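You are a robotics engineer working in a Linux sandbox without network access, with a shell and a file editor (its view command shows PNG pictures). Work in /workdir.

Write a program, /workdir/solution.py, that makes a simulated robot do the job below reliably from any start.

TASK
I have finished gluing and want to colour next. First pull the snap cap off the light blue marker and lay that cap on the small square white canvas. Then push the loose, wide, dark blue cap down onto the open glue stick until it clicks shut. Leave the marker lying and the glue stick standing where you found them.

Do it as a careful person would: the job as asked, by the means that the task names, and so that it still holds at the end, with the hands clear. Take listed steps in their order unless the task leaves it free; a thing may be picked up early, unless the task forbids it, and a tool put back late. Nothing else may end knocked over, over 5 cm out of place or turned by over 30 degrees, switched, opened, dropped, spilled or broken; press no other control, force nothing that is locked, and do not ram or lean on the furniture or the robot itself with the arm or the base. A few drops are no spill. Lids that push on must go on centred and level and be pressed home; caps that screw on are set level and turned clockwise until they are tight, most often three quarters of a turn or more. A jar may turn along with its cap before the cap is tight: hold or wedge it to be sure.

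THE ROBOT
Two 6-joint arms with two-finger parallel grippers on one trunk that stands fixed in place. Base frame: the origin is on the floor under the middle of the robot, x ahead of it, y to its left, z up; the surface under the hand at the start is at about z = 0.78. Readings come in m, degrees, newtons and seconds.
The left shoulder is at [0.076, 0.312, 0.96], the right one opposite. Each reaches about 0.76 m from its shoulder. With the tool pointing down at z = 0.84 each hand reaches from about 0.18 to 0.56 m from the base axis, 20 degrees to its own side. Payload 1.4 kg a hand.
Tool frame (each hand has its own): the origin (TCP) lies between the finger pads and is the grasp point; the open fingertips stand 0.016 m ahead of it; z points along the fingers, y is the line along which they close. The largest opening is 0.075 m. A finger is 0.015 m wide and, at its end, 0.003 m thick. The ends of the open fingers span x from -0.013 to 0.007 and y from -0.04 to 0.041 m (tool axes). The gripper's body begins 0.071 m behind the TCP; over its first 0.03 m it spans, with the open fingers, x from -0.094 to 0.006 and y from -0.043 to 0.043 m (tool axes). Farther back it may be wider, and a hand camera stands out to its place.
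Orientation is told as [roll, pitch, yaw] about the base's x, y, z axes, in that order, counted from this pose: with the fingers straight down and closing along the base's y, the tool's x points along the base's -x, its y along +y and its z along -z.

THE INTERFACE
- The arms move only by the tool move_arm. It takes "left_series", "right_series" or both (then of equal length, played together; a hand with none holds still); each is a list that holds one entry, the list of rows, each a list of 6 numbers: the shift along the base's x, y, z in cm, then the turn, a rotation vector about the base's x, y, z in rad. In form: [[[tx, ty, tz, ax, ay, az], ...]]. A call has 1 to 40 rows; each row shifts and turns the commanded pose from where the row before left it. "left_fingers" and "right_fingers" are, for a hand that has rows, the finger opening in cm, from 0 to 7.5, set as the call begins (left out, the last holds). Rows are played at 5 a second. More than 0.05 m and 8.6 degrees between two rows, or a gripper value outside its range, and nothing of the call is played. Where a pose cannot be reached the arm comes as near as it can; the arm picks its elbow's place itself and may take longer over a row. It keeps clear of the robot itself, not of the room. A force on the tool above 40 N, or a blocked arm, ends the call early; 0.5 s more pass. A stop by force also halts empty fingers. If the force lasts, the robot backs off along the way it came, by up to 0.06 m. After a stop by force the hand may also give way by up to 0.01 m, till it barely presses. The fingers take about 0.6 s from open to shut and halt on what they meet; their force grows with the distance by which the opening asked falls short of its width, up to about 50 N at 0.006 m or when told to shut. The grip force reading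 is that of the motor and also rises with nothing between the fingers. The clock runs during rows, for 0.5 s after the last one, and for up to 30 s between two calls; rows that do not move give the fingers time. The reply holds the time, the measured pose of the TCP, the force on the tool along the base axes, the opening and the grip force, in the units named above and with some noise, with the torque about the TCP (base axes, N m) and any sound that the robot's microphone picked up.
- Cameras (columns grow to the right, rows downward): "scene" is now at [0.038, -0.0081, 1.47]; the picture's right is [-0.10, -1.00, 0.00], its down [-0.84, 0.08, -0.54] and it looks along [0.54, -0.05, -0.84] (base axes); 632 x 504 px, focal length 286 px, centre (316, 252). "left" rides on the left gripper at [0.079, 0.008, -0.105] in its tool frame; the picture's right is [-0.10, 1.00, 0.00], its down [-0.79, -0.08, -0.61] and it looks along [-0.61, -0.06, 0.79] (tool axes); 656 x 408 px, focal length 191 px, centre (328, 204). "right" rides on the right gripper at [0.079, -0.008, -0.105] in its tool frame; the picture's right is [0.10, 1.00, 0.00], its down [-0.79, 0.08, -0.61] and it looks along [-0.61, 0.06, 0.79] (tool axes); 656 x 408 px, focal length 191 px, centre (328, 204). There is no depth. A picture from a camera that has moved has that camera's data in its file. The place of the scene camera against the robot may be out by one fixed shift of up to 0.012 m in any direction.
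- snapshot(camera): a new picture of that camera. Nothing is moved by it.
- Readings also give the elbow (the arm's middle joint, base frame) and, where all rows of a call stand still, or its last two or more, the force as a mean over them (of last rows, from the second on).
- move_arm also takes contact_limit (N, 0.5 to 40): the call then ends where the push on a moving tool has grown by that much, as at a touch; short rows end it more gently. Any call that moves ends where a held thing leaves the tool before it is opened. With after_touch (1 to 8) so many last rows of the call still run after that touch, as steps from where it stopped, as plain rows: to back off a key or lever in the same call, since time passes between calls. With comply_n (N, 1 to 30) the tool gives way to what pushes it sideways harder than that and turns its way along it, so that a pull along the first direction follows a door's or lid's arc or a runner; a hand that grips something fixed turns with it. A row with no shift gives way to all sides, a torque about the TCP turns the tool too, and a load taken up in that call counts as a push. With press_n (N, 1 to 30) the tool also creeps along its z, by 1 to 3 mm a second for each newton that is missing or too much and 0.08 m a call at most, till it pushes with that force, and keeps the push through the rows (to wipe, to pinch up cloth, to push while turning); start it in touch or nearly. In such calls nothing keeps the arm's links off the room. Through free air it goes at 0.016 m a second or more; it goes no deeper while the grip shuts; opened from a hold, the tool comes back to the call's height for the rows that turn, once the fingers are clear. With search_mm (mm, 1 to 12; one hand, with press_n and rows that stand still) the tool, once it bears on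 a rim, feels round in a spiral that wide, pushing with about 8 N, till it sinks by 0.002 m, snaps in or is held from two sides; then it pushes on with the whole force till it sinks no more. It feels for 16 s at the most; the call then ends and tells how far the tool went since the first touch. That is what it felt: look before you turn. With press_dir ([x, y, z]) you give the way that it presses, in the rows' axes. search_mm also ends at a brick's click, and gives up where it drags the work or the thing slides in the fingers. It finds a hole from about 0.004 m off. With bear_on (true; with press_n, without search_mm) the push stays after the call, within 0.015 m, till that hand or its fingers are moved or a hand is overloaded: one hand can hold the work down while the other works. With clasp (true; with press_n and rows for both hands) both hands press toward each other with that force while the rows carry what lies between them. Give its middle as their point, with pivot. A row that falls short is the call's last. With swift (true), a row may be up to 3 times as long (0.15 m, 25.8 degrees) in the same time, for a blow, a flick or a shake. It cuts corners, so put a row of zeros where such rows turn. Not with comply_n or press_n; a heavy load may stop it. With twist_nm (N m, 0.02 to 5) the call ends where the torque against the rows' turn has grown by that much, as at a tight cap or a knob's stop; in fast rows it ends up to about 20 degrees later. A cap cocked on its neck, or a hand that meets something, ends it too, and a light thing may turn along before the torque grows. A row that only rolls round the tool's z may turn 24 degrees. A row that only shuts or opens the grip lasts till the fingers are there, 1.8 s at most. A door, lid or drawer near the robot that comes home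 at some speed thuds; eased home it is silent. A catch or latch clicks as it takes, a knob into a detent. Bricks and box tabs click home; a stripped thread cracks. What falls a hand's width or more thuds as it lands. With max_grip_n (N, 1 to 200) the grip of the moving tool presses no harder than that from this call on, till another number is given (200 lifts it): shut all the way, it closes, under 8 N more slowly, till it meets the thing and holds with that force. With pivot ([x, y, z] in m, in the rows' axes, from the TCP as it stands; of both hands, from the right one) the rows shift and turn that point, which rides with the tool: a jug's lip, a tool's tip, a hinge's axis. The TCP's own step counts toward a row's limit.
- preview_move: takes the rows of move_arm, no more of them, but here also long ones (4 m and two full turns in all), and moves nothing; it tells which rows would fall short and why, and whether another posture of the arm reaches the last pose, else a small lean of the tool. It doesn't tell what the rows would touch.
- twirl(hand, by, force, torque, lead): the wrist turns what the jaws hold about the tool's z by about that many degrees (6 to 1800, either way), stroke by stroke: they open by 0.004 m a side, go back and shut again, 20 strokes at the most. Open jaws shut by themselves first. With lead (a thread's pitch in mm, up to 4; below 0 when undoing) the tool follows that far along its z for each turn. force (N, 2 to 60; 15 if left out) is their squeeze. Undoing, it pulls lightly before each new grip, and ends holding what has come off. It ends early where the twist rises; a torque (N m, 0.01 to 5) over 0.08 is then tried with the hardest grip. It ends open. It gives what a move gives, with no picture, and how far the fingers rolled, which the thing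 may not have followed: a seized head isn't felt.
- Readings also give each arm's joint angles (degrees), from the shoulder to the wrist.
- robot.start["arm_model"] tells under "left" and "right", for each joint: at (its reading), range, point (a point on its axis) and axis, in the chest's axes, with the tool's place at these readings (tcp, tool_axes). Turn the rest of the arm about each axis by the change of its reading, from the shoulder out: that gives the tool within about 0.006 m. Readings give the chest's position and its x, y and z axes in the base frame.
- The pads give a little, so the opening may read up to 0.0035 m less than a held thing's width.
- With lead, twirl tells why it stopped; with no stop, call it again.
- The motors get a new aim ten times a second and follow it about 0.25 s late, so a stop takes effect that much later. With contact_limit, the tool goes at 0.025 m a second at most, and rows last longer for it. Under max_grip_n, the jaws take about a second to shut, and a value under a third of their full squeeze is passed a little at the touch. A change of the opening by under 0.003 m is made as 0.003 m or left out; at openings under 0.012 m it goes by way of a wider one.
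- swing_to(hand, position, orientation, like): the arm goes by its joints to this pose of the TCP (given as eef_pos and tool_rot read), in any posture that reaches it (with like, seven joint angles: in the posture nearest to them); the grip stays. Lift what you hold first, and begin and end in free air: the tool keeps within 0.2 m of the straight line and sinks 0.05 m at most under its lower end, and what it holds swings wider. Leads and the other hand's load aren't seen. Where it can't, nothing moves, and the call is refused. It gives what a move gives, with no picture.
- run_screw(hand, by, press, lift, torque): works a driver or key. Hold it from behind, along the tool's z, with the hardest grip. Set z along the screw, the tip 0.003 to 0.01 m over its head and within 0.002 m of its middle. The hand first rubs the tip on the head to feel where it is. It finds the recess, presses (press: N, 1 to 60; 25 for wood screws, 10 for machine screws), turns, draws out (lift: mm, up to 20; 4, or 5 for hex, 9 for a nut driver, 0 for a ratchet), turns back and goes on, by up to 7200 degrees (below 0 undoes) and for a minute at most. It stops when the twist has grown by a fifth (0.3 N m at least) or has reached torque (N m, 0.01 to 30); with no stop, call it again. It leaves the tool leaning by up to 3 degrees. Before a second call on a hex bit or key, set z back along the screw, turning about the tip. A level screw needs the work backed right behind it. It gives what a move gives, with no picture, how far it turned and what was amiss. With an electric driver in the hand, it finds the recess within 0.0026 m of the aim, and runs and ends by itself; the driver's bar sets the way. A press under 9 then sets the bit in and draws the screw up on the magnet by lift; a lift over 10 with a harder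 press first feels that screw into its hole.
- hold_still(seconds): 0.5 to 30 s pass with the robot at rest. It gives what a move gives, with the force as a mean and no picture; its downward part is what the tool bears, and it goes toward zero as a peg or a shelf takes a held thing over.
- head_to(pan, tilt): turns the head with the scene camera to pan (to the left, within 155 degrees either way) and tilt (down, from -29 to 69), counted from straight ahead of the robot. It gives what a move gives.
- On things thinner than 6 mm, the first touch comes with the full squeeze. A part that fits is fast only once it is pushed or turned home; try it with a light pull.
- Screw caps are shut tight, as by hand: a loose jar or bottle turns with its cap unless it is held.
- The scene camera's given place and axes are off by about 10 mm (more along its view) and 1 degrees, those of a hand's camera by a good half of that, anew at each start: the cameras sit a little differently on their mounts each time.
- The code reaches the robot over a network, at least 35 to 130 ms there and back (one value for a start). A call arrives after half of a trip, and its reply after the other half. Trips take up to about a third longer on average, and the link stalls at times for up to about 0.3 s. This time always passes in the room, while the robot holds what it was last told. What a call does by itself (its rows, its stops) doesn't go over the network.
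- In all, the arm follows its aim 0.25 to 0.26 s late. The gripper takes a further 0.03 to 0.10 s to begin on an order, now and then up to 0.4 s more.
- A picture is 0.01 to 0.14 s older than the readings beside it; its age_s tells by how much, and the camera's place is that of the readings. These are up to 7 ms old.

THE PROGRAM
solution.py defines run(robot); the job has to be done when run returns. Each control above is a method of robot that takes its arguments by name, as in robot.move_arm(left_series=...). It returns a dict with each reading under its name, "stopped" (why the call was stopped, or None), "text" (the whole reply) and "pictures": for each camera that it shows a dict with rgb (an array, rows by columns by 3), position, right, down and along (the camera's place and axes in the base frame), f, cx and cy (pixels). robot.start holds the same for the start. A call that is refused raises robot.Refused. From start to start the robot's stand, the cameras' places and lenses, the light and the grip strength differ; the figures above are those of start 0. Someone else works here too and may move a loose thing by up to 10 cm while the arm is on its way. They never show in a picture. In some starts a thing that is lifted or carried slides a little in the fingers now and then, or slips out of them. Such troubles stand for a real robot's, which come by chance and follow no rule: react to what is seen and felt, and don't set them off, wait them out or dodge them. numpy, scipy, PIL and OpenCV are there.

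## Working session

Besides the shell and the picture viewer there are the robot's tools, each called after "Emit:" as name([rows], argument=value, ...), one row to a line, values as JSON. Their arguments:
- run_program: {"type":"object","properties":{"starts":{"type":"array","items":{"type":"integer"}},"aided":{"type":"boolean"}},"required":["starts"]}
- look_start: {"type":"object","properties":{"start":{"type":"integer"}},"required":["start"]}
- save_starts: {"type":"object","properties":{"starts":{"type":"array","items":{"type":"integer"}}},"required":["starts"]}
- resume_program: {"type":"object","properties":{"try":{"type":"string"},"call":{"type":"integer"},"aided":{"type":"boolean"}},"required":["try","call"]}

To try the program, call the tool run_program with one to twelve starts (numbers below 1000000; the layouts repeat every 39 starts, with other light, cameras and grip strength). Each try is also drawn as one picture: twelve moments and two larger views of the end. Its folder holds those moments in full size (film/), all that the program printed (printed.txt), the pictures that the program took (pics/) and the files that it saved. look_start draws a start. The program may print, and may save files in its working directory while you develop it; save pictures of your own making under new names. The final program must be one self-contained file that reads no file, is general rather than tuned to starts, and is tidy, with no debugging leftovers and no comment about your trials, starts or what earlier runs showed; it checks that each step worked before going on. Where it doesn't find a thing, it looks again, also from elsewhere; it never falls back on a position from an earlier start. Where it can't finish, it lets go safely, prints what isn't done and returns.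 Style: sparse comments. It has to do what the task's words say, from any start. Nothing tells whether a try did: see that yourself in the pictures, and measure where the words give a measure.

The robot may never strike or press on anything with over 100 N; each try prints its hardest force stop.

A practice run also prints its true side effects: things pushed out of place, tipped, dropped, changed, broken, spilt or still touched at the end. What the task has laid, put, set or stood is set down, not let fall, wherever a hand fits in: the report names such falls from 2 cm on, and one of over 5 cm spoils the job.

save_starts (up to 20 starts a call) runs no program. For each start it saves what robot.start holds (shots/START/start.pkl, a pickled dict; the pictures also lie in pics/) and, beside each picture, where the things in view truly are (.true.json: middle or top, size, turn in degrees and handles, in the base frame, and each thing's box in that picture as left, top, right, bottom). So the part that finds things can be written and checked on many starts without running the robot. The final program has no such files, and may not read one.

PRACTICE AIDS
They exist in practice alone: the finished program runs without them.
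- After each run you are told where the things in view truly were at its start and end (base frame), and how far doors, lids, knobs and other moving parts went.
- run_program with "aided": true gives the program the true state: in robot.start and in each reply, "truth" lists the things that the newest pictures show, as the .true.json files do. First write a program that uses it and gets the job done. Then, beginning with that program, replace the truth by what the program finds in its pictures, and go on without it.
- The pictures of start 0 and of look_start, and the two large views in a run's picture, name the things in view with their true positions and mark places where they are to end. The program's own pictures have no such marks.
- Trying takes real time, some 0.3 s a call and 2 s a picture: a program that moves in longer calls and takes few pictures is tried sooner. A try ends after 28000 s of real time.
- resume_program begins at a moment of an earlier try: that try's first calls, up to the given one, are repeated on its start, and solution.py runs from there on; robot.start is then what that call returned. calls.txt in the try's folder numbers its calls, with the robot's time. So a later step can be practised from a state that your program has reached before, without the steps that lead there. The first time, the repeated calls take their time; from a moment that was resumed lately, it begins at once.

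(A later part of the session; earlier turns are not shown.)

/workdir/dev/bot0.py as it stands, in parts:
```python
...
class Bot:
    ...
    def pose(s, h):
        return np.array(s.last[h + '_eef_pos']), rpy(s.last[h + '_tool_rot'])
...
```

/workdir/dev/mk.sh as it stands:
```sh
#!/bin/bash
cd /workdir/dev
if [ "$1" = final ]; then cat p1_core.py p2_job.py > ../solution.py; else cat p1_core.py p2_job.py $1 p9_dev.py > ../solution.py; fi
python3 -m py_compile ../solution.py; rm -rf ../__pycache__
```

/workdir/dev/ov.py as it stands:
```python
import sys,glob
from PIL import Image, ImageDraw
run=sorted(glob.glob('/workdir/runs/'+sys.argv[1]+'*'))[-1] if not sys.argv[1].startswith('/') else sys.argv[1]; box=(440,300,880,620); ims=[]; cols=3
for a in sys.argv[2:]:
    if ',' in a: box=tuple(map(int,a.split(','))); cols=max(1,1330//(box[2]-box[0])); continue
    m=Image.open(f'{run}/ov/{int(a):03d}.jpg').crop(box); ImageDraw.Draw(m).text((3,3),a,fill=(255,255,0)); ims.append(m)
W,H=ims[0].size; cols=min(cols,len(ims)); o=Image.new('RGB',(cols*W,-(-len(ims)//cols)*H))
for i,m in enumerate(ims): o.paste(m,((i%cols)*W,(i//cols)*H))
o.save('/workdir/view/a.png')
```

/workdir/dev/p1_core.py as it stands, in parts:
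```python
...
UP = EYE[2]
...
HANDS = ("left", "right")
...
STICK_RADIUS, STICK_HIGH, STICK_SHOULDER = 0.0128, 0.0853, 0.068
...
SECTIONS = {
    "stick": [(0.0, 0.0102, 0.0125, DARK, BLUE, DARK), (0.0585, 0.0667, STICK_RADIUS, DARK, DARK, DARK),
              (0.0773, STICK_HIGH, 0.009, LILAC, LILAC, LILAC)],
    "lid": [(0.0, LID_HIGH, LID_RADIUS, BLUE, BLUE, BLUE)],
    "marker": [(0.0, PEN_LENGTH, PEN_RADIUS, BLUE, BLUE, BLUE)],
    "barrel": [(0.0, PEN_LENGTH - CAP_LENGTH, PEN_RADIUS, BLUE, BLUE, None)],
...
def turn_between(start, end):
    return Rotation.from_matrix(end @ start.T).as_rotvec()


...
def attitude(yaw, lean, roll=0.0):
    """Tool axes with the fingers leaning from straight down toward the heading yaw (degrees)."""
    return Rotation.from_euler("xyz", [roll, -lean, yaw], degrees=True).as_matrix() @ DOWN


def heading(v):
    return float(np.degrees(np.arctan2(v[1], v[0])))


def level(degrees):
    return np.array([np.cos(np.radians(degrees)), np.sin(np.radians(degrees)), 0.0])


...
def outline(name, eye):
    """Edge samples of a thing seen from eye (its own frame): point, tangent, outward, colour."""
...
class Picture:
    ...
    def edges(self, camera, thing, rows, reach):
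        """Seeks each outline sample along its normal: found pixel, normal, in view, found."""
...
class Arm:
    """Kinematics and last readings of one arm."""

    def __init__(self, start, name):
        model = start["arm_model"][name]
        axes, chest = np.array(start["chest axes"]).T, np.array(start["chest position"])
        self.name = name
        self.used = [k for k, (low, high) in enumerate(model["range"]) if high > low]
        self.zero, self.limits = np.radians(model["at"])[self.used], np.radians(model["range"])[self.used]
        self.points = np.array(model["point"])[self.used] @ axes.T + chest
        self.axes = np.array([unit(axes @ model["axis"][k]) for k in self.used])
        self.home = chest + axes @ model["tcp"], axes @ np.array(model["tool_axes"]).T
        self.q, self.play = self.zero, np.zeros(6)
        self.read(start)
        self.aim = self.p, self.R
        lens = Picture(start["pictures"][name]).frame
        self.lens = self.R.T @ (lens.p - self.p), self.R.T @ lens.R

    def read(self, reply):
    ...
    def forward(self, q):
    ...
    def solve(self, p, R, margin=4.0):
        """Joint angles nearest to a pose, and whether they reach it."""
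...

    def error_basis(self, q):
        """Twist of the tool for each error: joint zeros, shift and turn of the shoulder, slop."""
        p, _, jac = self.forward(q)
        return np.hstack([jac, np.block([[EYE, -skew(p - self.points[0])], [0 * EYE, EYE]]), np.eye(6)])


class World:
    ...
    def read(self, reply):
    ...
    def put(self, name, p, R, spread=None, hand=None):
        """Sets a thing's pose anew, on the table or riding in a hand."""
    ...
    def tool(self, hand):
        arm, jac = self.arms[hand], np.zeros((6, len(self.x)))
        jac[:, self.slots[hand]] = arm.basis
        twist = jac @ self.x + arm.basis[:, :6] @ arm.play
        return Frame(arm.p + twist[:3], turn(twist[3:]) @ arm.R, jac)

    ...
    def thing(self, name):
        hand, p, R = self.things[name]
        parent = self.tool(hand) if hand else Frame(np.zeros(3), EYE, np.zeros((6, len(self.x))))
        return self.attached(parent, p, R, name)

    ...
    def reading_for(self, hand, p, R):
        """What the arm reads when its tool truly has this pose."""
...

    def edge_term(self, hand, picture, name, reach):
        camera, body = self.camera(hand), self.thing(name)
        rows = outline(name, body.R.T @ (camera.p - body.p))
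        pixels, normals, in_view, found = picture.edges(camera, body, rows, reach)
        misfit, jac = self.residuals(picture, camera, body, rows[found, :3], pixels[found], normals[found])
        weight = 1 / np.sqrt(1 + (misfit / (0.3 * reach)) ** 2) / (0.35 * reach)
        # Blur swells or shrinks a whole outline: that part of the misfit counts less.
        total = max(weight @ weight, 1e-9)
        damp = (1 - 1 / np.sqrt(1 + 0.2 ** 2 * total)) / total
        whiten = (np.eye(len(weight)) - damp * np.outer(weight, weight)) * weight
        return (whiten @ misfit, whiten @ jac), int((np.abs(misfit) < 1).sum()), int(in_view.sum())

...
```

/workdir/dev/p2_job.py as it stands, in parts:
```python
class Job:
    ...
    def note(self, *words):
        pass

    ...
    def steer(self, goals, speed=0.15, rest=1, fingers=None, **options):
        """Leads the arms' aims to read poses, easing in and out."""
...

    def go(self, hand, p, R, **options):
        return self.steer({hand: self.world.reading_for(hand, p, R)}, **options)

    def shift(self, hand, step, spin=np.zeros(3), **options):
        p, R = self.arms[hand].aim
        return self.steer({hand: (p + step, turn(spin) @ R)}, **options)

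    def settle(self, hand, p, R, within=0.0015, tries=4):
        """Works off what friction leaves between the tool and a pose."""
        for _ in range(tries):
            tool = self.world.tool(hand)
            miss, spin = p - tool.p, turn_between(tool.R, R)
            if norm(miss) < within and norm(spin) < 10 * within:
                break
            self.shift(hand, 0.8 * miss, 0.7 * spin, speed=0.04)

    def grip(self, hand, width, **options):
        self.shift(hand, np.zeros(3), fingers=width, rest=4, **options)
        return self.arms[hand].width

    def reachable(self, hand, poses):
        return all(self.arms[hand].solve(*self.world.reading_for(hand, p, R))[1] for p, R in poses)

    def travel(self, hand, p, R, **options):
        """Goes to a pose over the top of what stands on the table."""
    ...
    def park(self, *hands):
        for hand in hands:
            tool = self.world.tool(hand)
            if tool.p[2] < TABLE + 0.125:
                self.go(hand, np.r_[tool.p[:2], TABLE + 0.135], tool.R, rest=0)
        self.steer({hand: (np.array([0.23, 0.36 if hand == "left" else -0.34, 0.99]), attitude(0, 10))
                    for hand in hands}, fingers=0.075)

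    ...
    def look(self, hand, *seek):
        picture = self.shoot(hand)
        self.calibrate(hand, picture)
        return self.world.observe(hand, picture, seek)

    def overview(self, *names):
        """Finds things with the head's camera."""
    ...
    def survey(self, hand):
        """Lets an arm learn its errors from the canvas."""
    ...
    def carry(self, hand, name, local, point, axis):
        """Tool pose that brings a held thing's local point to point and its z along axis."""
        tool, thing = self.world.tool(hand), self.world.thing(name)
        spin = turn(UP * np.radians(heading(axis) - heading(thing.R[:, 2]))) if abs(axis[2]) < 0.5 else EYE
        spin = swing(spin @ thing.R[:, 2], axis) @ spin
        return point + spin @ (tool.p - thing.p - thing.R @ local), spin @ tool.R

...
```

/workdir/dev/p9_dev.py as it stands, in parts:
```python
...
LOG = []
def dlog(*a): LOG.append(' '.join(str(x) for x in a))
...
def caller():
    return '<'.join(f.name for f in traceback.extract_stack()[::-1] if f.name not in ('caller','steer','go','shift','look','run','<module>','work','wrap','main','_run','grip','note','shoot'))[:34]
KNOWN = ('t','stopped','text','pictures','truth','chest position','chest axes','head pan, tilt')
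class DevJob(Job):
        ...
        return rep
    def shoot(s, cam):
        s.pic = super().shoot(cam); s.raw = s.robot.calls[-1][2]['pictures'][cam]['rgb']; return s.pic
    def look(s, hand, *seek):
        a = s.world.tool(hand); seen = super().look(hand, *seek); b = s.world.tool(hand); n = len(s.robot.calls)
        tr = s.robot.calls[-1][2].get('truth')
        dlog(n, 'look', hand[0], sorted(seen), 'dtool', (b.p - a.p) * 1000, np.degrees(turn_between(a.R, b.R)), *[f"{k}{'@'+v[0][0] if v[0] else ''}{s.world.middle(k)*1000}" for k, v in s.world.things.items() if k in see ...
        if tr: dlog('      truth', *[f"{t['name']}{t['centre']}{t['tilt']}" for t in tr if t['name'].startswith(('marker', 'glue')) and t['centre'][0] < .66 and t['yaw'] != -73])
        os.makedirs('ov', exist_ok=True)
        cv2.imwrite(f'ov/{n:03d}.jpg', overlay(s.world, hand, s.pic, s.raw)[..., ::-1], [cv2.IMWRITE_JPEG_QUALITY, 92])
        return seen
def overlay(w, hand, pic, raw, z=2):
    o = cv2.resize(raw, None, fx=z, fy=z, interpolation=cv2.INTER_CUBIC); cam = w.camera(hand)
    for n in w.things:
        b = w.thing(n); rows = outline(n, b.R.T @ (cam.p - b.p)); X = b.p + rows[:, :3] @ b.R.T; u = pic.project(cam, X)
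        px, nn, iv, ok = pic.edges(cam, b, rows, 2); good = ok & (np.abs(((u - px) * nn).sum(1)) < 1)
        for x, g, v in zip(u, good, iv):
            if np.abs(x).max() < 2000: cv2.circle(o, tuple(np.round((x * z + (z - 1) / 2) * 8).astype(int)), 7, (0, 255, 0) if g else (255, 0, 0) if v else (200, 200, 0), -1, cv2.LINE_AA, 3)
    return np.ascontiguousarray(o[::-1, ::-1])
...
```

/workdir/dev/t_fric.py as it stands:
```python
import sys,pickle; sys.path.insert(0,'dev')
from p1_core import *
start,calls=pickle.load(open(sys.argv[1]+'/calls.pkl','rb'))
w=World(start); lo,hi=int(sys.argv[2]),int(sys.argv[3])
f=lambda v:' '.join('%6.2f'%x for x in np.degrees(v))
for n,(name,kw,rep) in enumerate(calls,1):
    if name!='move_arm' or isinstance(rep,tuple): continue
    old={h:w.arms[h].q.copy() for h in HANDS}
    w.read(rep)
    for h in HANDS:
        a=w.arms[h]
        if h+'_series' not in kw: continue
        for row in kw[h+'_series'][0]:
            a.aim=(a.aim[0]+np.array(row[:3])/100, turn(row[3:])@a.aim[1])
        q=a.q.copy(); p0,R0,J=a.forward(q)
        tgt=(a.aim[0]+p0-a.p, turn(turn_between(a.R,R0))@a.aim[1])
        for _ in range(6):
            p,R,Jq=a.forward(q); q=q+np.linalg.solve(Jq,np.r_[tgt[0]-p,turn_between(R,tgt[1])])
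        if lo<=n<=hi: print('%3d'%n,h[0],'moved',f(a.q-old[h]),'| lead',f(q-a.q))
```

```bash
cd /workdir; cp dev/p1_core.py dev/p1_core.v1.py; cp dev/p2_job.py dev/p2_job.v1.py
python3 - <<'E'
import re
s=open('dev/p1_core.py').read()
s=s.replace('''    """Kinematics and last readings of one arm."""

''','''    """Kinematics and last readings of one arm, and how far its soft joints trail their aim."""

    STIFFNESS = np.array([80.0, 80, 80, 10, 10, 10])
    TRAIL = np.radians([[-0.25, -0.8, -0.8, -0.3, -0.25, -0.25], [0.25, 0.65, 0.4, 0.4, 0.25, 0.25]])

''')
s=s.replace('''        self.aim = self.p, self.R
        lens =''','''        self.aim, self.trail, self.sense = (self.p, self.R), self.TRAIL.copy(), np.zeros(6)
        lens =''')
s=s.replace('''    def error_basis(self, q):''','''    def joint_way(self, p, R, q):
        """Joint steps, reckoned at posture q, from the present reading to a pose."""
        jac = self.forward(q)[2]
        return np.linalg.solve(jac.T @ jac + 1e-6 * np.eye(6), jac.T @ np.r_[p - self.p, turn_between(self.R, R)])

    def bent(self, p, R, bend, q):
        """A pose at posture q with the joints turned further by bend."""
        (at, axes, _), (ahead, turned, _) = self.forward(q), self.forward(q + bend)
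        return p + ahead - at, turned @ axes.T @ R

    def aim_for(self, p, R):
        """The aim that brings the reading to a pose against the joints' friction."""
        q = self.solve(p, R, margin=0)[0]
        way = self.joint_way(p, R, q)
        self.sense = np.sign(way) * (np.abs(way) > np.radians(0.03))
        kept = np.clip(self.joint_way(*self.aim, self.q), *self.trail)
        return self.bent(p, R, np.choose(self.sense.astype(int) + 1, [self.trail[0], kept, self.trail[1]]), q)

    def learn_trail(self):
        lead = np.clip(self.joint_way(*self.aim, self.q), self.TRAIL - np.radians(0.5), self.TRAIL + np.radians(0.5))
        self.trail += 0.7 * (lead - self.trail) * [self.sense < 0, self.sense > 0]

    def error_basis(self, q):''')
s=s.replace('''    def edge_term(self, hand, picture, name, reach):
        camera, body = self.camera(hand), self.thing(name)
        rows = outline(name, body.R.T @ (camera.p - body.p))
        pixels, normals, in_view, found = picture.edges(camera, body, rows, reach)
''','''    def covered(self, name, eye, points):
        """Which points of a thing lie in or behind another thing."""
        hidden = np.zeros(len(points), bool)
        for other in set(self.things) - {name, "canvas"}:
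            body, (_, high, radius) = self.thing(other), SECTIONS[other][-1][:3]
            radius, high = (STICK_RADIUS, STICK_SHOULDER - 0.002) if other == "stick" else (radius, high)
            start, rays = (eye - body.p) @ body.R, (points - eye) @ body.R
            flat = np.maximum((rays[:, :2] ** 2).sum(1), 1e-12)
            nearest = -(rays[:, :2] @ start[:2]) / flat
            chord = nearest ** 2 - (start[:2] @ start[:2] - (radius + 0.001) ** 2) / flat
            half = np.sqrt(np.maximum(chord, 0))
            ends = np.sort((np.array([[-0.001], [high + 0.001]]) - start[2]) / (rays[:, 2] + 1e-12), 0)
            hidden |= np.maximum(nearest - half, ends[0]).clip(0) < np.minimum(nearest + half, ends[1]).clip(None, 1)
        return hidden

    def edge_term(self, hand, picture, name, reach):
        camera, body = self.camera(hand), self.thing(name)
        rows = outline(name, body.R.T @ (camera.p - body.p))
        pixels, normals, in_view, found = picture.edges(camera, body, rows, reach)
        bare = ~self.covered(name, camera.p, body.p + rows[:, :3] @ body.R.T)
        in_view, found = in_view & bare, found & bare
''')
open('dev/p1_core.py','w').write(s)

s=open('dev/p2_job.py').read()
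s=s.replace('''    def go(self, hand, p, R, **options):
        return self.steer({hand: self.world.reading_for(hand, p, R)}, **options)
''','''    def go(self, hand, p, R, free=True, **options):
        arm = self.arms[hand]
        reply = self.steer({hand: arm.aim_for(*self.world.reading_for(hand, p, R))}, **options)
        if free and not reply["stopped"]:
            arm.learn_trail()
        return reply
''')
s=s.replace('''            self.shift(hand, 0.8 * miss, 0.7 * spin, speed=0.04)
''','''            self.go(hand, p, R, speed=0.04)
''')
open('dev/p2_job.py','w').write(s)

s=open('dev/p9_dev.py').read()
s=s.replace("'_run','grip'","'_run','_run_code','_run_module_as_main','grip'")
s=s.replace("good = ok & (np.abs(((u - px) * nn).sum(1)) < 1)","iv &= ~w.covered(n, cam.p, X); good = iv & ok & (np.abs(((u - px) * nn).sum(1)) < 1)")
s=s.replace('''        if tr: dlog('      truth', *[f"{t['name']}{t['centre']}{t['tilt']}" for t in tr if t['name'].startswith(('marker', 'glue')) and t['centre'][0] < .66 and t['yaw'] != -73])''',
'''        if tr:
            now = {t['name']: f"{t['centre']}{t['tilt']}" for t in tr if t['name'].startswith(('marker', 'glue', 'small canvas')) and t['centre'][0] < .72 and t['yaw'] != -73}
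            new = [k + v for k, v in now.items() if s.tiles.get(k) != v]; s.tiles.update(now)
            if new: dlog('      truth', *new)''')
s=s.replace('''    def shoot(s, cam):''','''    def go(s, hand, p, R, **kw):
        rep = super().go(hand, p, R, **kw); t = s.world.tool(hand)
        LOG[-1] += ' miss %s %s' % ((t.p - p) * 1000, np.degrees(turn_between(R, t.R)))
        return rep
    def shoot(s, cam):''')
open('dev/p9_dev.py','w').write(s)
E
cat > dev/x_glue.py <<'E'

def lid_pose(s, lean):
    lid = s.world.thing("lid")
    R = attitude(heading(lid.p - s.arms["right"].points[0]), lean)
    point = lid.p + UP * (0.004 + 0.010 * -R[2, 2] + 0.006 * -R[2, 0])
    return point - R[:, 2] * 0.006, R

def work(s):
    w = s.world
    s.park(*HANDS)
    s.overview("canvas", "marker", "stick", "lid")
    s.survey("right"); s.park("right"); s.survey("left"); s.park("left")
    stick = w.thing("stick")
    for lean in range(0, 50, 3):
        R = attitude(heading(stick.p - s.arms["right"].points[0]), lean)
        if s.reachable("right", [(stick.p + UP * h - R[:, 2] * 0.006, R) for h in (0.08, 0.125)]): break
    s.note("lean", lean)
    for rise in (0.09, 0.035, 0.01, 0):
        p, R = lid_pose(s, lean)
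        (s.travel if rise > 0.05 else s.go)("right", p + UP * rise, R, fingers=0.055, speed=0.15 if rise > 0.05 else 0.05)
        if rise < 0.02: s.settle("right", p + UP * rise, R, within=0.001)
        s.look("right", "lid")
    s.grip("right", 0, max_grip_n=30)
    s.grip("right", 0)
    lid = w.thing("lid")
    w.put("lid", lid.p, lid.R, [0.002, 0.002, 0.001, 0.02, 0.02, 1e-3], "right")
    s.look("right")
    t = w.tool("right")
    s.go("right", t.p + UP * 0.02, t.R, speed=0.05)
    s.look("right")
    s.go("right", t.p + UP * (STICK_HIGH + 0.02), t.R, speed=0.08)
    stick = w.thing("stick")
    s.go("right", *s.carry("right", "lid", np.zeros(3), stick.p + UP * (STICK_HIGH + 0.018), UP), speed=0.08)
    s.look("right")
    R = attitude(-65, 35)
    p = stick.p + UP * 0.115 - level(-65) * 0.115
    s.note("reach", s.reachable("left", [(p, R)]))
    s.travel("left", p, R)
    s.look("left"); s.look("right")
    def aim(h): return s.carry("right", "lid", np.zeros(3), w.thing("stick").p + UP * h, UP)
    def rel():
        a, b = w.thing("lid"), w.thing("stick"); s.note("rel", (a.p - b.p) * 1000, np.degrees(a.R[:2, 2]))
    for h in (0.097, 0.092, 0.088, 0.083, 0.079, 0.076, 0.073, 0.070):
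        s.go("right", *aim(h), speed=0.02, free=h > 0.078)
        s.look("left"); s.look("right"); rel()
    arm = s.arms["right"]
    p, R = w.reading_for("right", *aim(0.069))
    base = arm.joint_way(*arm.aim, arm.q)
    for push in (3, 6, 9, 12, 16, 20, 25):
        p[2] = arm.p[2]
        base += 0.5 * arm.joint_way(p, R, arm.q)
        bend = base - arm.forward(arm.q)[2][2] * push / arm.STIFFNESS
        reply = s.steer({"right": arm.bent(p, R, bend, arm.q)}, speed=0.02)
        s.note("push", push, (arm.p - p) * 1000, np.degrees(turn_between(R, arm.R)))
        s.look("left"); rel()
        if "click" in reply["text"]: break
    s.look("right")
    s.go("right", *w.tool("right")[:2], free=False, speed=0.03)
    s.look("left")
    s.grip("right", 0.055)
    lid = w.thing("lid")
    w.put("lid", lid.p, lid.R, [0.002, 0.002, 0.002, 0.02, 0.02, 1e-3])
    t = w.tool("right")
    s.go("right", t.p - t.R[:, 2] * 0.05, t.R, speed=0.05)
    s.look("left"); s.look("right"); rel()
    s.park("left"); s.park("right")
Job.work = work
E
bash dev/mk.sh x_glue.py
```

```text
(no output)
```

Emit:
run_program(starts=[3], aided=true)

```text
start 3: the program ran to its end; ended at 118 s after 82 calls; force stops 0; side effects: none; picture: runs/006_start3/film.png
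truly, at the start (base frame, m): marker middle [0.516, 0.2, 0.787], turned -90.0 degrees; glue stick middle [0.51, -0.07, 0.823], turned -90.0 degrees; small canvas middle [0.39, 0.07, 0.788], turned -90.0 degrees; glue stick cap middle [0.52, -0.15, 0.793], turned -90.0 degrees; ink bottle cap middle [0.618, -0.028, 0.829], turned -140.0 degrees; ink bottle middle [0.618, -0.028, 0.806], turned -140.0 degrees
truly, at the end (base frame, m): marker middle [0.516, 0.2, 0.787], turned -90.0 degrees; glue stick middle [0.511, -0.07, 0.823], turned -90.0 degrees; small canvas middle [0.39, 0.07, 0.788], turned -90.0 degrees; glue stick cap middle [0.511, -0.07, 0.863], turned -90.0 degrees; marker cap middle [0.576, 0.2, 0.787], turned -90.0 degrees
truly, parts that move: press platen slides from 0 (shut) to 41 (open) mm: 0 at the start, 0 to 0 on the way, 0 at the end; screw handle turns from 0 (shut) to 360 (open) degrees: 0 at the start, 0 to 0 on the way, 0 at the end
```

```bash
cd /workdir; tail -n +12 runs/006_start3/log.txt | cut -c1-200
```

```text
12 look l ['canvas', 'lid', 'marker', 'stick'] dtool [ 0.5 -0.2 -0.4] [-0.1  0.0 -0.1] canvas[390.4  70.5 780.0]
13 t32 park l tcp [231.6 361.3 987.8] lag [ 1.6 -0.7 -1.9] F [ 1.3 -0.6 -1.1] w75.1 g0 
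   # lean 18
14 t36 travel r tcp [ 520.0 -151.9  916.5] lag [-1.3 -2.1  2.3] F [-7.7 -3.1 -1.5] w55.1 g0  miss [-0.3 -1.3  1.5] [ 0.3 -0.4 -0.3]
15 t37 travel r tcp [ 520.4 -150.8  889.3] lag [ 1.8 -1.2  6.6] F [-7.3 -3.9 -0.1] w55.1 g0  miss [ 0.1 -0.2 -1.8] [ 0.1  0.0 -0.2]
16 look r ['canvas', 'lid', 'stick'] dtool [ 0.0 -0.1  2.0] [ 0.4 -0.0  0.5] lid[ 522.1 -147.8  791.8]
17 t40  r tcp [ 519.3 -146.1  836.0] lag [1.9 1.0 7.2] F [-5.6 -2.7  0.6] w55.1 g0  miss [-1.0  2.3 -0.1] [0.2 0.1 0.4]
18 look r ['lid', 'marker', 'stick'] dtool [0.6 0.0 0.7] [ 0.5 -0.1  0.2] lid[ 522.5 -147.2  791.8]
19 t42  r tcp [ 520.2 -147.2  811.4] lag [2.1 1.0 7.5] F [ 0.6 -0.2  2.0] w55.1 g0  miss [-0.5  0.5  0.3] [ 0.1  0.2 -0.0]
20 look r ['lid', 'marker', 'stick'] dtool [-0.5  0.7  0.5] [-0.0 -0.0  0.1] lid[ 522.5 -147.5  791.8]
21 t44  r tcp [ 521.0 -148.1  800.3] lag [2.0 3.1 6.6] F [-1.1 -0.3  1.3] w55.1 g0  miss [ 0.3 -0.1 -0.8] [-0.4  0.3 -0.1]
22 look r ['lid', 'marker', 'stick'] dtool [-0.1  0.6 -0.1] [ 0.0 -0.0  0.1] lid[ 522.2 -147.6  791.8]
23 t46  r tcp [ 521.6 -147.5  798.6] lag [2.8 3.3 5.5] F [4.2 1.5 3.3] w25.7 g28 
24 t48  r tcp [ 521.6 -147.5  798.6] lag [2.8 3.3 5.5] F [3.4 1.3 2.8] w25.7 g28 
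25 look r ['lid', 'stick'] dtool [-0.0 -0.1  0.5] [-0.0 -0.0 -0.0] lid@r[ 520.5 -147.5  792.1]
      truth glue stick cap[0.52, -0.149, 0.793]0
26 t50  r tcp [ 524.5 -146.4  819.9] lag [ -2.3  -0.2 -10.0] F [-1.1  0.4 -2.3] w25.7 g28  miss [3.0 1.1 0.8] [-0.0 -0.1 -0.1]
27 look r ['canvas', 'lid', 'marker', 'stick'] dtool [ 0.6 -1.1 -0.5] [ 0.1  0.0 -0.0] lid@r[ 524.0 -147.5  812.4]
      truth glue stick cap[0.523, -0.15, 0.813]0
28 t53  r tcp [ 524.2 -148.1  907.0] lag [-0.4 -0.3 -9.3] F [ 2.2  0.8 -0.6] w25.7 g29  miss [ 2.6 -0.6  2.6] [ 0.0 -0.6  0.1]
29 t56  r tcp [513.8 -69.3 904.4] lag [ 0.3 -1.0  4.1] F [-6.4 -3.4 -1.0] w25.7 g28  miss [ 1.0 -2.0  2.4] [ 0.3 -0.3  0.1]
30 look r ['canvas', 'stick'] dtool [-0.6 -0.0  0.8] [-0.0  0.1  0.2] lid@r[511.9 -69.4 898.3]
      truth glue stick cap[0.512, -0.071, 0.898]0
   # reach True
31 t61 travel l tcp [463.0  38.4 913.4] lag [-1.3  2.6  1.0] F [-4.4  2.4 -0.6] w75.1 g0  miss [ 0.1  1.6 -1.6] [0.2 0.2 0.3]
32 t62 travel l tcp [462.7  37.4 894.2] lag [2.0 1.8 6.3] F [ 4.0 -0.9  2.6] w75.1 g0  miss [-0.3  0.7 -0.8] [ 0.3  0.0 -0.2]
33 look l ['canvas', 'lid', 'stick'] dtool [1.4 1.4 1.1] [-0.0 -0.6 -0.4] lid@r[514.5 -70.1 896.6]
34 look r ['canvas', 'stick'] dtool [-0.0  0.0  0.2] [-0.0  0.0  0.0] lid@r[514.6 -70.0 896.7]
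35 t64  r tcp [513.1 -68.2 897.2] lag [ 0.1 -0.9 -5.3] F [6.1 2.9 1.6] w25.4 g29  miss [0.2 1.2 0.9] [ 0.3 -0.4 -0.1]
36 look l ['canvas', 'lid', 'stick'] dtool [-0.1 -0.1  0.1] [-0.0 -0.0  0.0] lid@r[512.9 -67.6 889.4]
      truth glue stick cap[0.511, -0.068, 0.891]1
37 look r ['canvas', 'stick'] dtool [0.0 0.1 0.1] [-0.0 -0.0 -0.0] lid@r[513.0 -67.6 889.5]
   # rel [ 0.6  1.5 97.7] [-0.4 -0.1]
38 t67  r tcp [510.7 -68.5 888.8] lag [-0.5  1.0  5.3] F [-3.7 -2.2 -0.3] w25.4 g28  miss [-2.2  1.0 -2.6] [-0.1  0.3 -0.0]
39 look l ['canvas', 'lid', 'stick'] dtool [ 0.1  0.0 -0.2] [ 0.0 -0.0  0.0] lid@r[510.3 -68.0 880.9]
      truth glue stick cap[0.508, -0.069, 0.882]0
40 look r ['canvas', 'stick'] dtool [ 0.2 -0.3  0.2] [-0.0 -0.0  0.0] lid@r[510.6 -68.3 881.0]
   # rel [-2.0  0.7 89.2] [0.0 0.3]
41 t69  r tcp [513.9 -69.1 887.4] lag [-1.2  0.6  3.5] F [-6.8 -3.2 -1.6] w25.4 g28  miss [0.9 0.4 0.0] [-0.2 -0.2 -0.1]
42 look l ['canvas', 'lid', 'stick'] dtool [ 0.0 -0.0 -0.1] [ 0.0 -0.0  0.0] lid@r[513.4 -68.7 879.8]
      truth glue stick cap[0.511, -0.07, 0.881]0
43 look r ['canvas', 'stick'] dtool [ 0.1 -0.1  0.2] [ 0.0 -0.0  0.0] lid@r[513.6 -68.8 880.0]
   # rel [ 1.1  0.2 88.2] [-0.4  0.4]
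44 t70  r tcp [514.8 -69.7 885.7] lag [ 0.3  0.5 -2.4] F [3.2 2.3 0.9] w25.4 g29  miss [ 1.7 -0.1  3.3] [ 0.1 -0.4 -0.1]
45 look l ['canvas', 'lid', 'stick'] dtool [ 0.0 -0.1 -0.0] [ 0.0 -0.0 -0.0] lid@r[514.4 -69.2 878.1]
      truth glue stick cap[0.512, -0.07, 0.88]1
46 look r ['canvas', 'stick'] dtool [0.1 0.1 0.3] [ 0.0 -0.0 -0.0] lid@r[514.6 -69.0 878.4]
   # rel [ 2.1  0.1 86.7] [-0.5  0.1]
47 t72  r tcp [513.5 -70.2 880.1] lag [ 0.3 -0.4 -1.7] F [ 4.3  2.7 -0.4] w25.4 g28  miss [ 0.4 -0.5  1.7] [-0.1 -0.2 -0.1]
48 look l ['canvas', 'lid', 'stick'] dtool [-0.0 -0.0  0.0] [-0.0 -0.0 -0.0] lid@r[513.0 -69.6 872.3]
      truth glue stick cap[0.511, -0.071, 0.874]1
49 look r ['canvas', 'stick'] dtool [ 0.0 -0.2 -0.1] [ 0.0  0.0 -0.0] lid@r[513.0 -69.8 872.2]
   # rel [ 0.5 -0.8 80.4] [-0.3  0.3]
50 t75  r tcp [514.0 -68.0 876.4] lag [2.8 2.5 9.4] F [3.0 3.0 3.3] w25.4 g29  miss [0.9 1.8 0.9] [ 0.5 -0.3 -0.1]
51 look l ['canvas', 'lid', 'stick'] dtool [-0.2 -0.0  0.1] [ 0.0 -0.0 -0.0] lid@r[513.7 -67.3 869.0]
      truth glue stick[0.511, -0.068, 0.824]2 glue stick cap[0.511, -0.068, 0.871]2
52 look r ['canvas'] dtool [0.0 0.1 0.1] [ 0.0  0.0 -0.0] lid@r[513.7 -67.2 869.1]
   # rel [ 1.1  2.0 77.3] [-0.3 -0.4]
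53 t77  r tcp [513.4 -70.4 871.2] lag [1.2 2.1 6.8] F [1.4 1.1 1.4] w25.4 g28  miss [ 0.3 -0.6 -1.2] [ 0.1  0.2 -0.1]
54 look l ['canvas', 'lid', 'stick'] dtool [-0.0  0.0 -0.1] [0.0 0.0 0.0] lid@r[512.5 -69.7 863.4]
      truth glue stick[0.51, -0.07, 0.823]0 glue stick cap[0.51, -0.071, 0.865]1
55 look r ['canvas', 'stick'] dtool [-0.2  0.0 -0.2] [-0.1 -0.1  0.0] lid@r[512.4 -69.7 863.2]
   # rel [-0.3 -0.6 71.4] [0.2 0.0]
56 t79  r tcp [513.7 -69.5 870.8] lag [ 0.3  0.9 -1.2] F [2.2 1.2 0.3] w25.4 g29  miss [0.5 0.4 1.4] [ 0.1 -0.2 -0.0]
57 look l ['canvas', 'lid', 'stick'] dtool [ 0.1 -0.1 -0.2] [ 0.0 -0.0  0.0] lid@r[513.3 -68.8 863.3]
      truth glue stick[0.511, -0.07, 0.824]1 glue stick cap[0.511, -0.071, 0.865]1
58 look r ['canvas', 'stick'] dtool [ 0.1 -0.5 -0.4] [ 0.0 -0.0 -0.1] lid@r[513.5 -69.3 863.0]
   # rel [ 0.8 -0.1 71.2] [-0.1 -0.1]
59 t82  r tcp [513.3 -71.0 869.8] lag [6.2 2.5 9.6] F [5.8 2.5 5.1] w25.4 g29 
   # push 3 [ 0.1 -1.1 -0.9] [ 0.1 -0.3 -0.0]
60 look l ['canvas', 'lid', 'stick'] dtool [-0.0 -0.0 -0.1] [0.0 0.0 0.0] lid@r[513.1 -70.3 862.3]
      truth glue stick[0.511, -0.07, 0.823]1 glue stick cap[0.511, -0.071, 0.864]1
   # rel [ 0.4 -1.1 70.5] [-0.2 -0.0]
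61 t84  r tcp [513.2 -71.7 869.7] lag [11.3  4.9 21.8] F [-3.9 -3.0  4.6] w25.4 g28 
   # push 6 [-0.6 -1.0 -0.2] [-0.1 -0.2 -0.2]
62 look l ['canvas', 'lid', 'stick'] dtool [ 0.1 -0.1 -0.1] [ 0.0  0.0 -0.0] lid@r[513.0 -71.1 862.1]
      truth glue stick[0.51, -0.071, 0.823]1
   # rel [ 0.3 -1.8 70.4] [-0.1  0.1]
63 t86  r tcp [513.2 -71.6 869.2] lag [16.8  6.9 32.1] F [-4.3 -2.0  6.5] w25.4 g28 
   # push 9 [-0.6 -1.4 -0.9] [-0.1 -0.0 -0.2]
64 look l ['canvas', 'lid', 'stick'] dtool [-0.0 -0.1  0.1] [-0.0 -0.0 -0.0] lid@r[513.1 -71.0 861.7]
      truth glue stick[0.51, -0.07, 0.823]0
   # rel [ 0.3 -1.7 69.9] [0.0 0.2]
65 t88  r tcp [513.5 -71.7 868.3] lag [22.6  9.1 42.8] F [ 1.4  0.2 11.2] w25.4 g29  heard: snap
   # push 12 [-0.5 -1.5 -1.1] [-0.2  0.3 -0.2]
66 look l ['canvas', 'lid', 'stick'] dtool [-0.1 -0.1 -0.0] [ 0.0 -0.0 -0.0] lid@r[513.2 -71.1 861.0]
      truth glue stick[0.511, -0.071, 0.823]1 glue stick cap[0.511, -0.071, 0.863]1
   # rel [ 0.5 -1.8 69.2] [0.3 0.4]
67 t90  r tcp [513.2 -72.3 867.8] lag [29.6 13.2 57.3] F [ 1.9  0.3 15.9] w25.4 g29 
   # push 16 [-1.4 -0.7 -0.6] [-0.3  0.3  0.0]
68 look l ['canvas', 'stick'] dtool [-0.1 -0.1 -0.0] [ 0.0  0.0 -0.0] lid@r[512.8 -71.7 860.1]
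   # rel [-0.0 -2.4 68.3] [0.4 0.4]
69 t93  r tcp [513.3 -72.0 867.5] lag [37.7 17.5 71.0] F [-2.9 -1.5 17.7] w25.4 g28 
   # push 20 [-1.4 -0.5 -0.5] [-0.5  0.4  0.1]
70 look l ['canvas', 'stick'] dtool [-0.1  0.1  0.1] [ 0.0 -0.0  0.0] lid@r[512.9 -71.2 859.8]
      truth glue stick[0.511, -0.07, 0.823]1
   # rel [ 0.0 -2.1 68.0] [0.5 0.5]
71 t95  r tcp [511.9 -72.1 865.3] lag [47.4 21.2 86.1] F [-2.8 -2.3 24.3] w25.4 g28 
   # push 25 [-2.0 -2.0 -1.9] [-0.4  0.6 -0.1]
72 look l ['canvas', 'stick'] dtool [-0.2 -0.1  0.2] [-0.0  0.0 -0.0] lid@r[511.4 -71.4 857.6]
      truth glue stick cap[0.512, -0.071, 0.863]1
   # rel [-1.5 -2.4 65.8] [0.7 0.6]
73 look r ['canvas', 'stick'] dtool [2.4 2.6 2.6] [ 0.2 -0.1 -0.2] lid@r[513.7 -68.8 860.2]
74 t102  r tcp [516.4 -68.6 872.1] lag [ 8.5  2.6 13.0] F [-0.1  0.1  2.2] w25.4 g28  miss [2.2 0.9 4.2] [ 0.5 -0.9 -0.0]
75 look l ['canvas', 'stick'] dtool [ 0.1 -0.1 -0.2] [ 0.0 -0.0 -0.0] lid@r[516.0 -67.8 864.4]
      truth glue stick[0.512, -0.071, 0.823]1
76 t104  r tcp [515.3 -69.2 871.5] lag [ 7.2  1.9 12.5] F [ 0.0 -0.3  2.1] w54.5 g0 
77 t106  r tcp [501.0 -76.0 917.1] lag [ 0.1 -1.6 -9.4] F [-0.9 -0.8 -1.6] w54.5 g0  miss [-0.0 -1.4 -1.9] [-0.2  0.4  0.0]
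78 look l ['canvas', 'lid', 'stick'] dtool [ 2.9 -2.1  0.1] [-0.0 -0.0 -0.2]
      truth glue stick[0.511, -0.07, 0.823]0 glue stick cap[0.511, -0.07, 0.863]0
79 look r ['canvas', 'lid', 'stick'] dtool [-2.5  0.5 -1.9] [-0.2  0.1  0.1]
   # rel [ 0.6  0.1 70.6] [0.2 0.5]
80 t108 park l tcp [463.9  37.3 914.3] lag [ -0.9   2.8 -10.6] F [-0.6 -0.7 -2.7] w75.1 g0  miss [ 0.9 -0.6 -0.7] [-0.1  0.0 -0.2]
81 t113 park l tcp [232.2 360.9 987.6] lag [ 1.8 -1.5 -3.1] F [1.5 0.3 0.0] w75.1 g0 
82 t118 park r tcp [ 235.8 -339.3  990.2] lag [ 2.8 -0.6  0.3] F [ 1.2 -0.6  0.7] w74.5 g0 
```

```bash
cd /workdir; python3 dev/ov.py 006_start3 440,280,880,640 22 27 30 33 43 42 51 55 66 68 78 79; python3 dev/t_fric.py runs/006_start3 26 60
```

```text
 26 r moved  -0.30  -0.90  -3.30   4.20   0.10  -0.10 | lead   0.02  -1.45   0.42  -0.25   0.14  -0.32
 28 r moved   0.10  -4.30 -12.60  16.10  -0.10  -0.40 | lead   0.03  -1.07  -0.14   0.24   0.03  -0.05
 29 r moved   8.90   8.10 -14.10   6.50   2.40   8.50 | lead   0.23   1.12  -1.19   0.74   0.48   0.49
 31 l moved  45.90  50.30 -34.20 -33.90 -17.50 -14.30 | lead   0.14   0.67  -0.80   0.24  -0.29  -0.51
 32 l moved   0.10   1.00   3.10  -4.00  -0.10  -0.40 | lead   0.20   0.65   0.34  -0.47  -0.35  -0.21
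 35 r moved   0.20  -0.90   3.30  -2.60  -0.20   0.50 | lead   0.14  -0.46  -0.33   0.34   0.20   0.20
 38 r moved  -0.30   0.10   1.60  -1.10  -0.10  -0.10 | lead  -0.07   0.89  -0.47   0.16   0.12  -0.23
 41 r moved  -0.20   0.50  -0.50  -0.20   0.00  -0.10 | lead  -0.17   0.64  -0.41  -0.01  -0.22  -0.28
 44 r moved  -0.20  -0.30   0.70  -0.70  -0.50   0.10 | lead  -0.08  -0.66   0.70  -0.37  -0.20  -0.32
 47 r moved   0.00  -0.10   1.60  -1.10  -0.10   0.20 | lead  -0.11  -0.52   0.59  -0.38  -0.44   0.15
 50 r moved  -0.10  -0.10   1.10  -1.40  -0.70   0.10 | lead  -0.14   0.92   0.32   0.19  -0.09  -0.00
 53 r moved  -0.10   0.20   0.90  -0.50   0.20  -0.10 | lead   0.03   0.53   0.53  -0.26   0.53  -0.13
 56 r moved   0.10  -0.10   0.10  -0.40   0.10   0.00 | lead   0.05  -0.56   0.76  -0.41   0.44   0.17
 59 r moved   0.00  -0.30   0.70  -0.50   0.10   0.00 | lead   0.17   1.01   0.17   1.00   0.39   0.27
```

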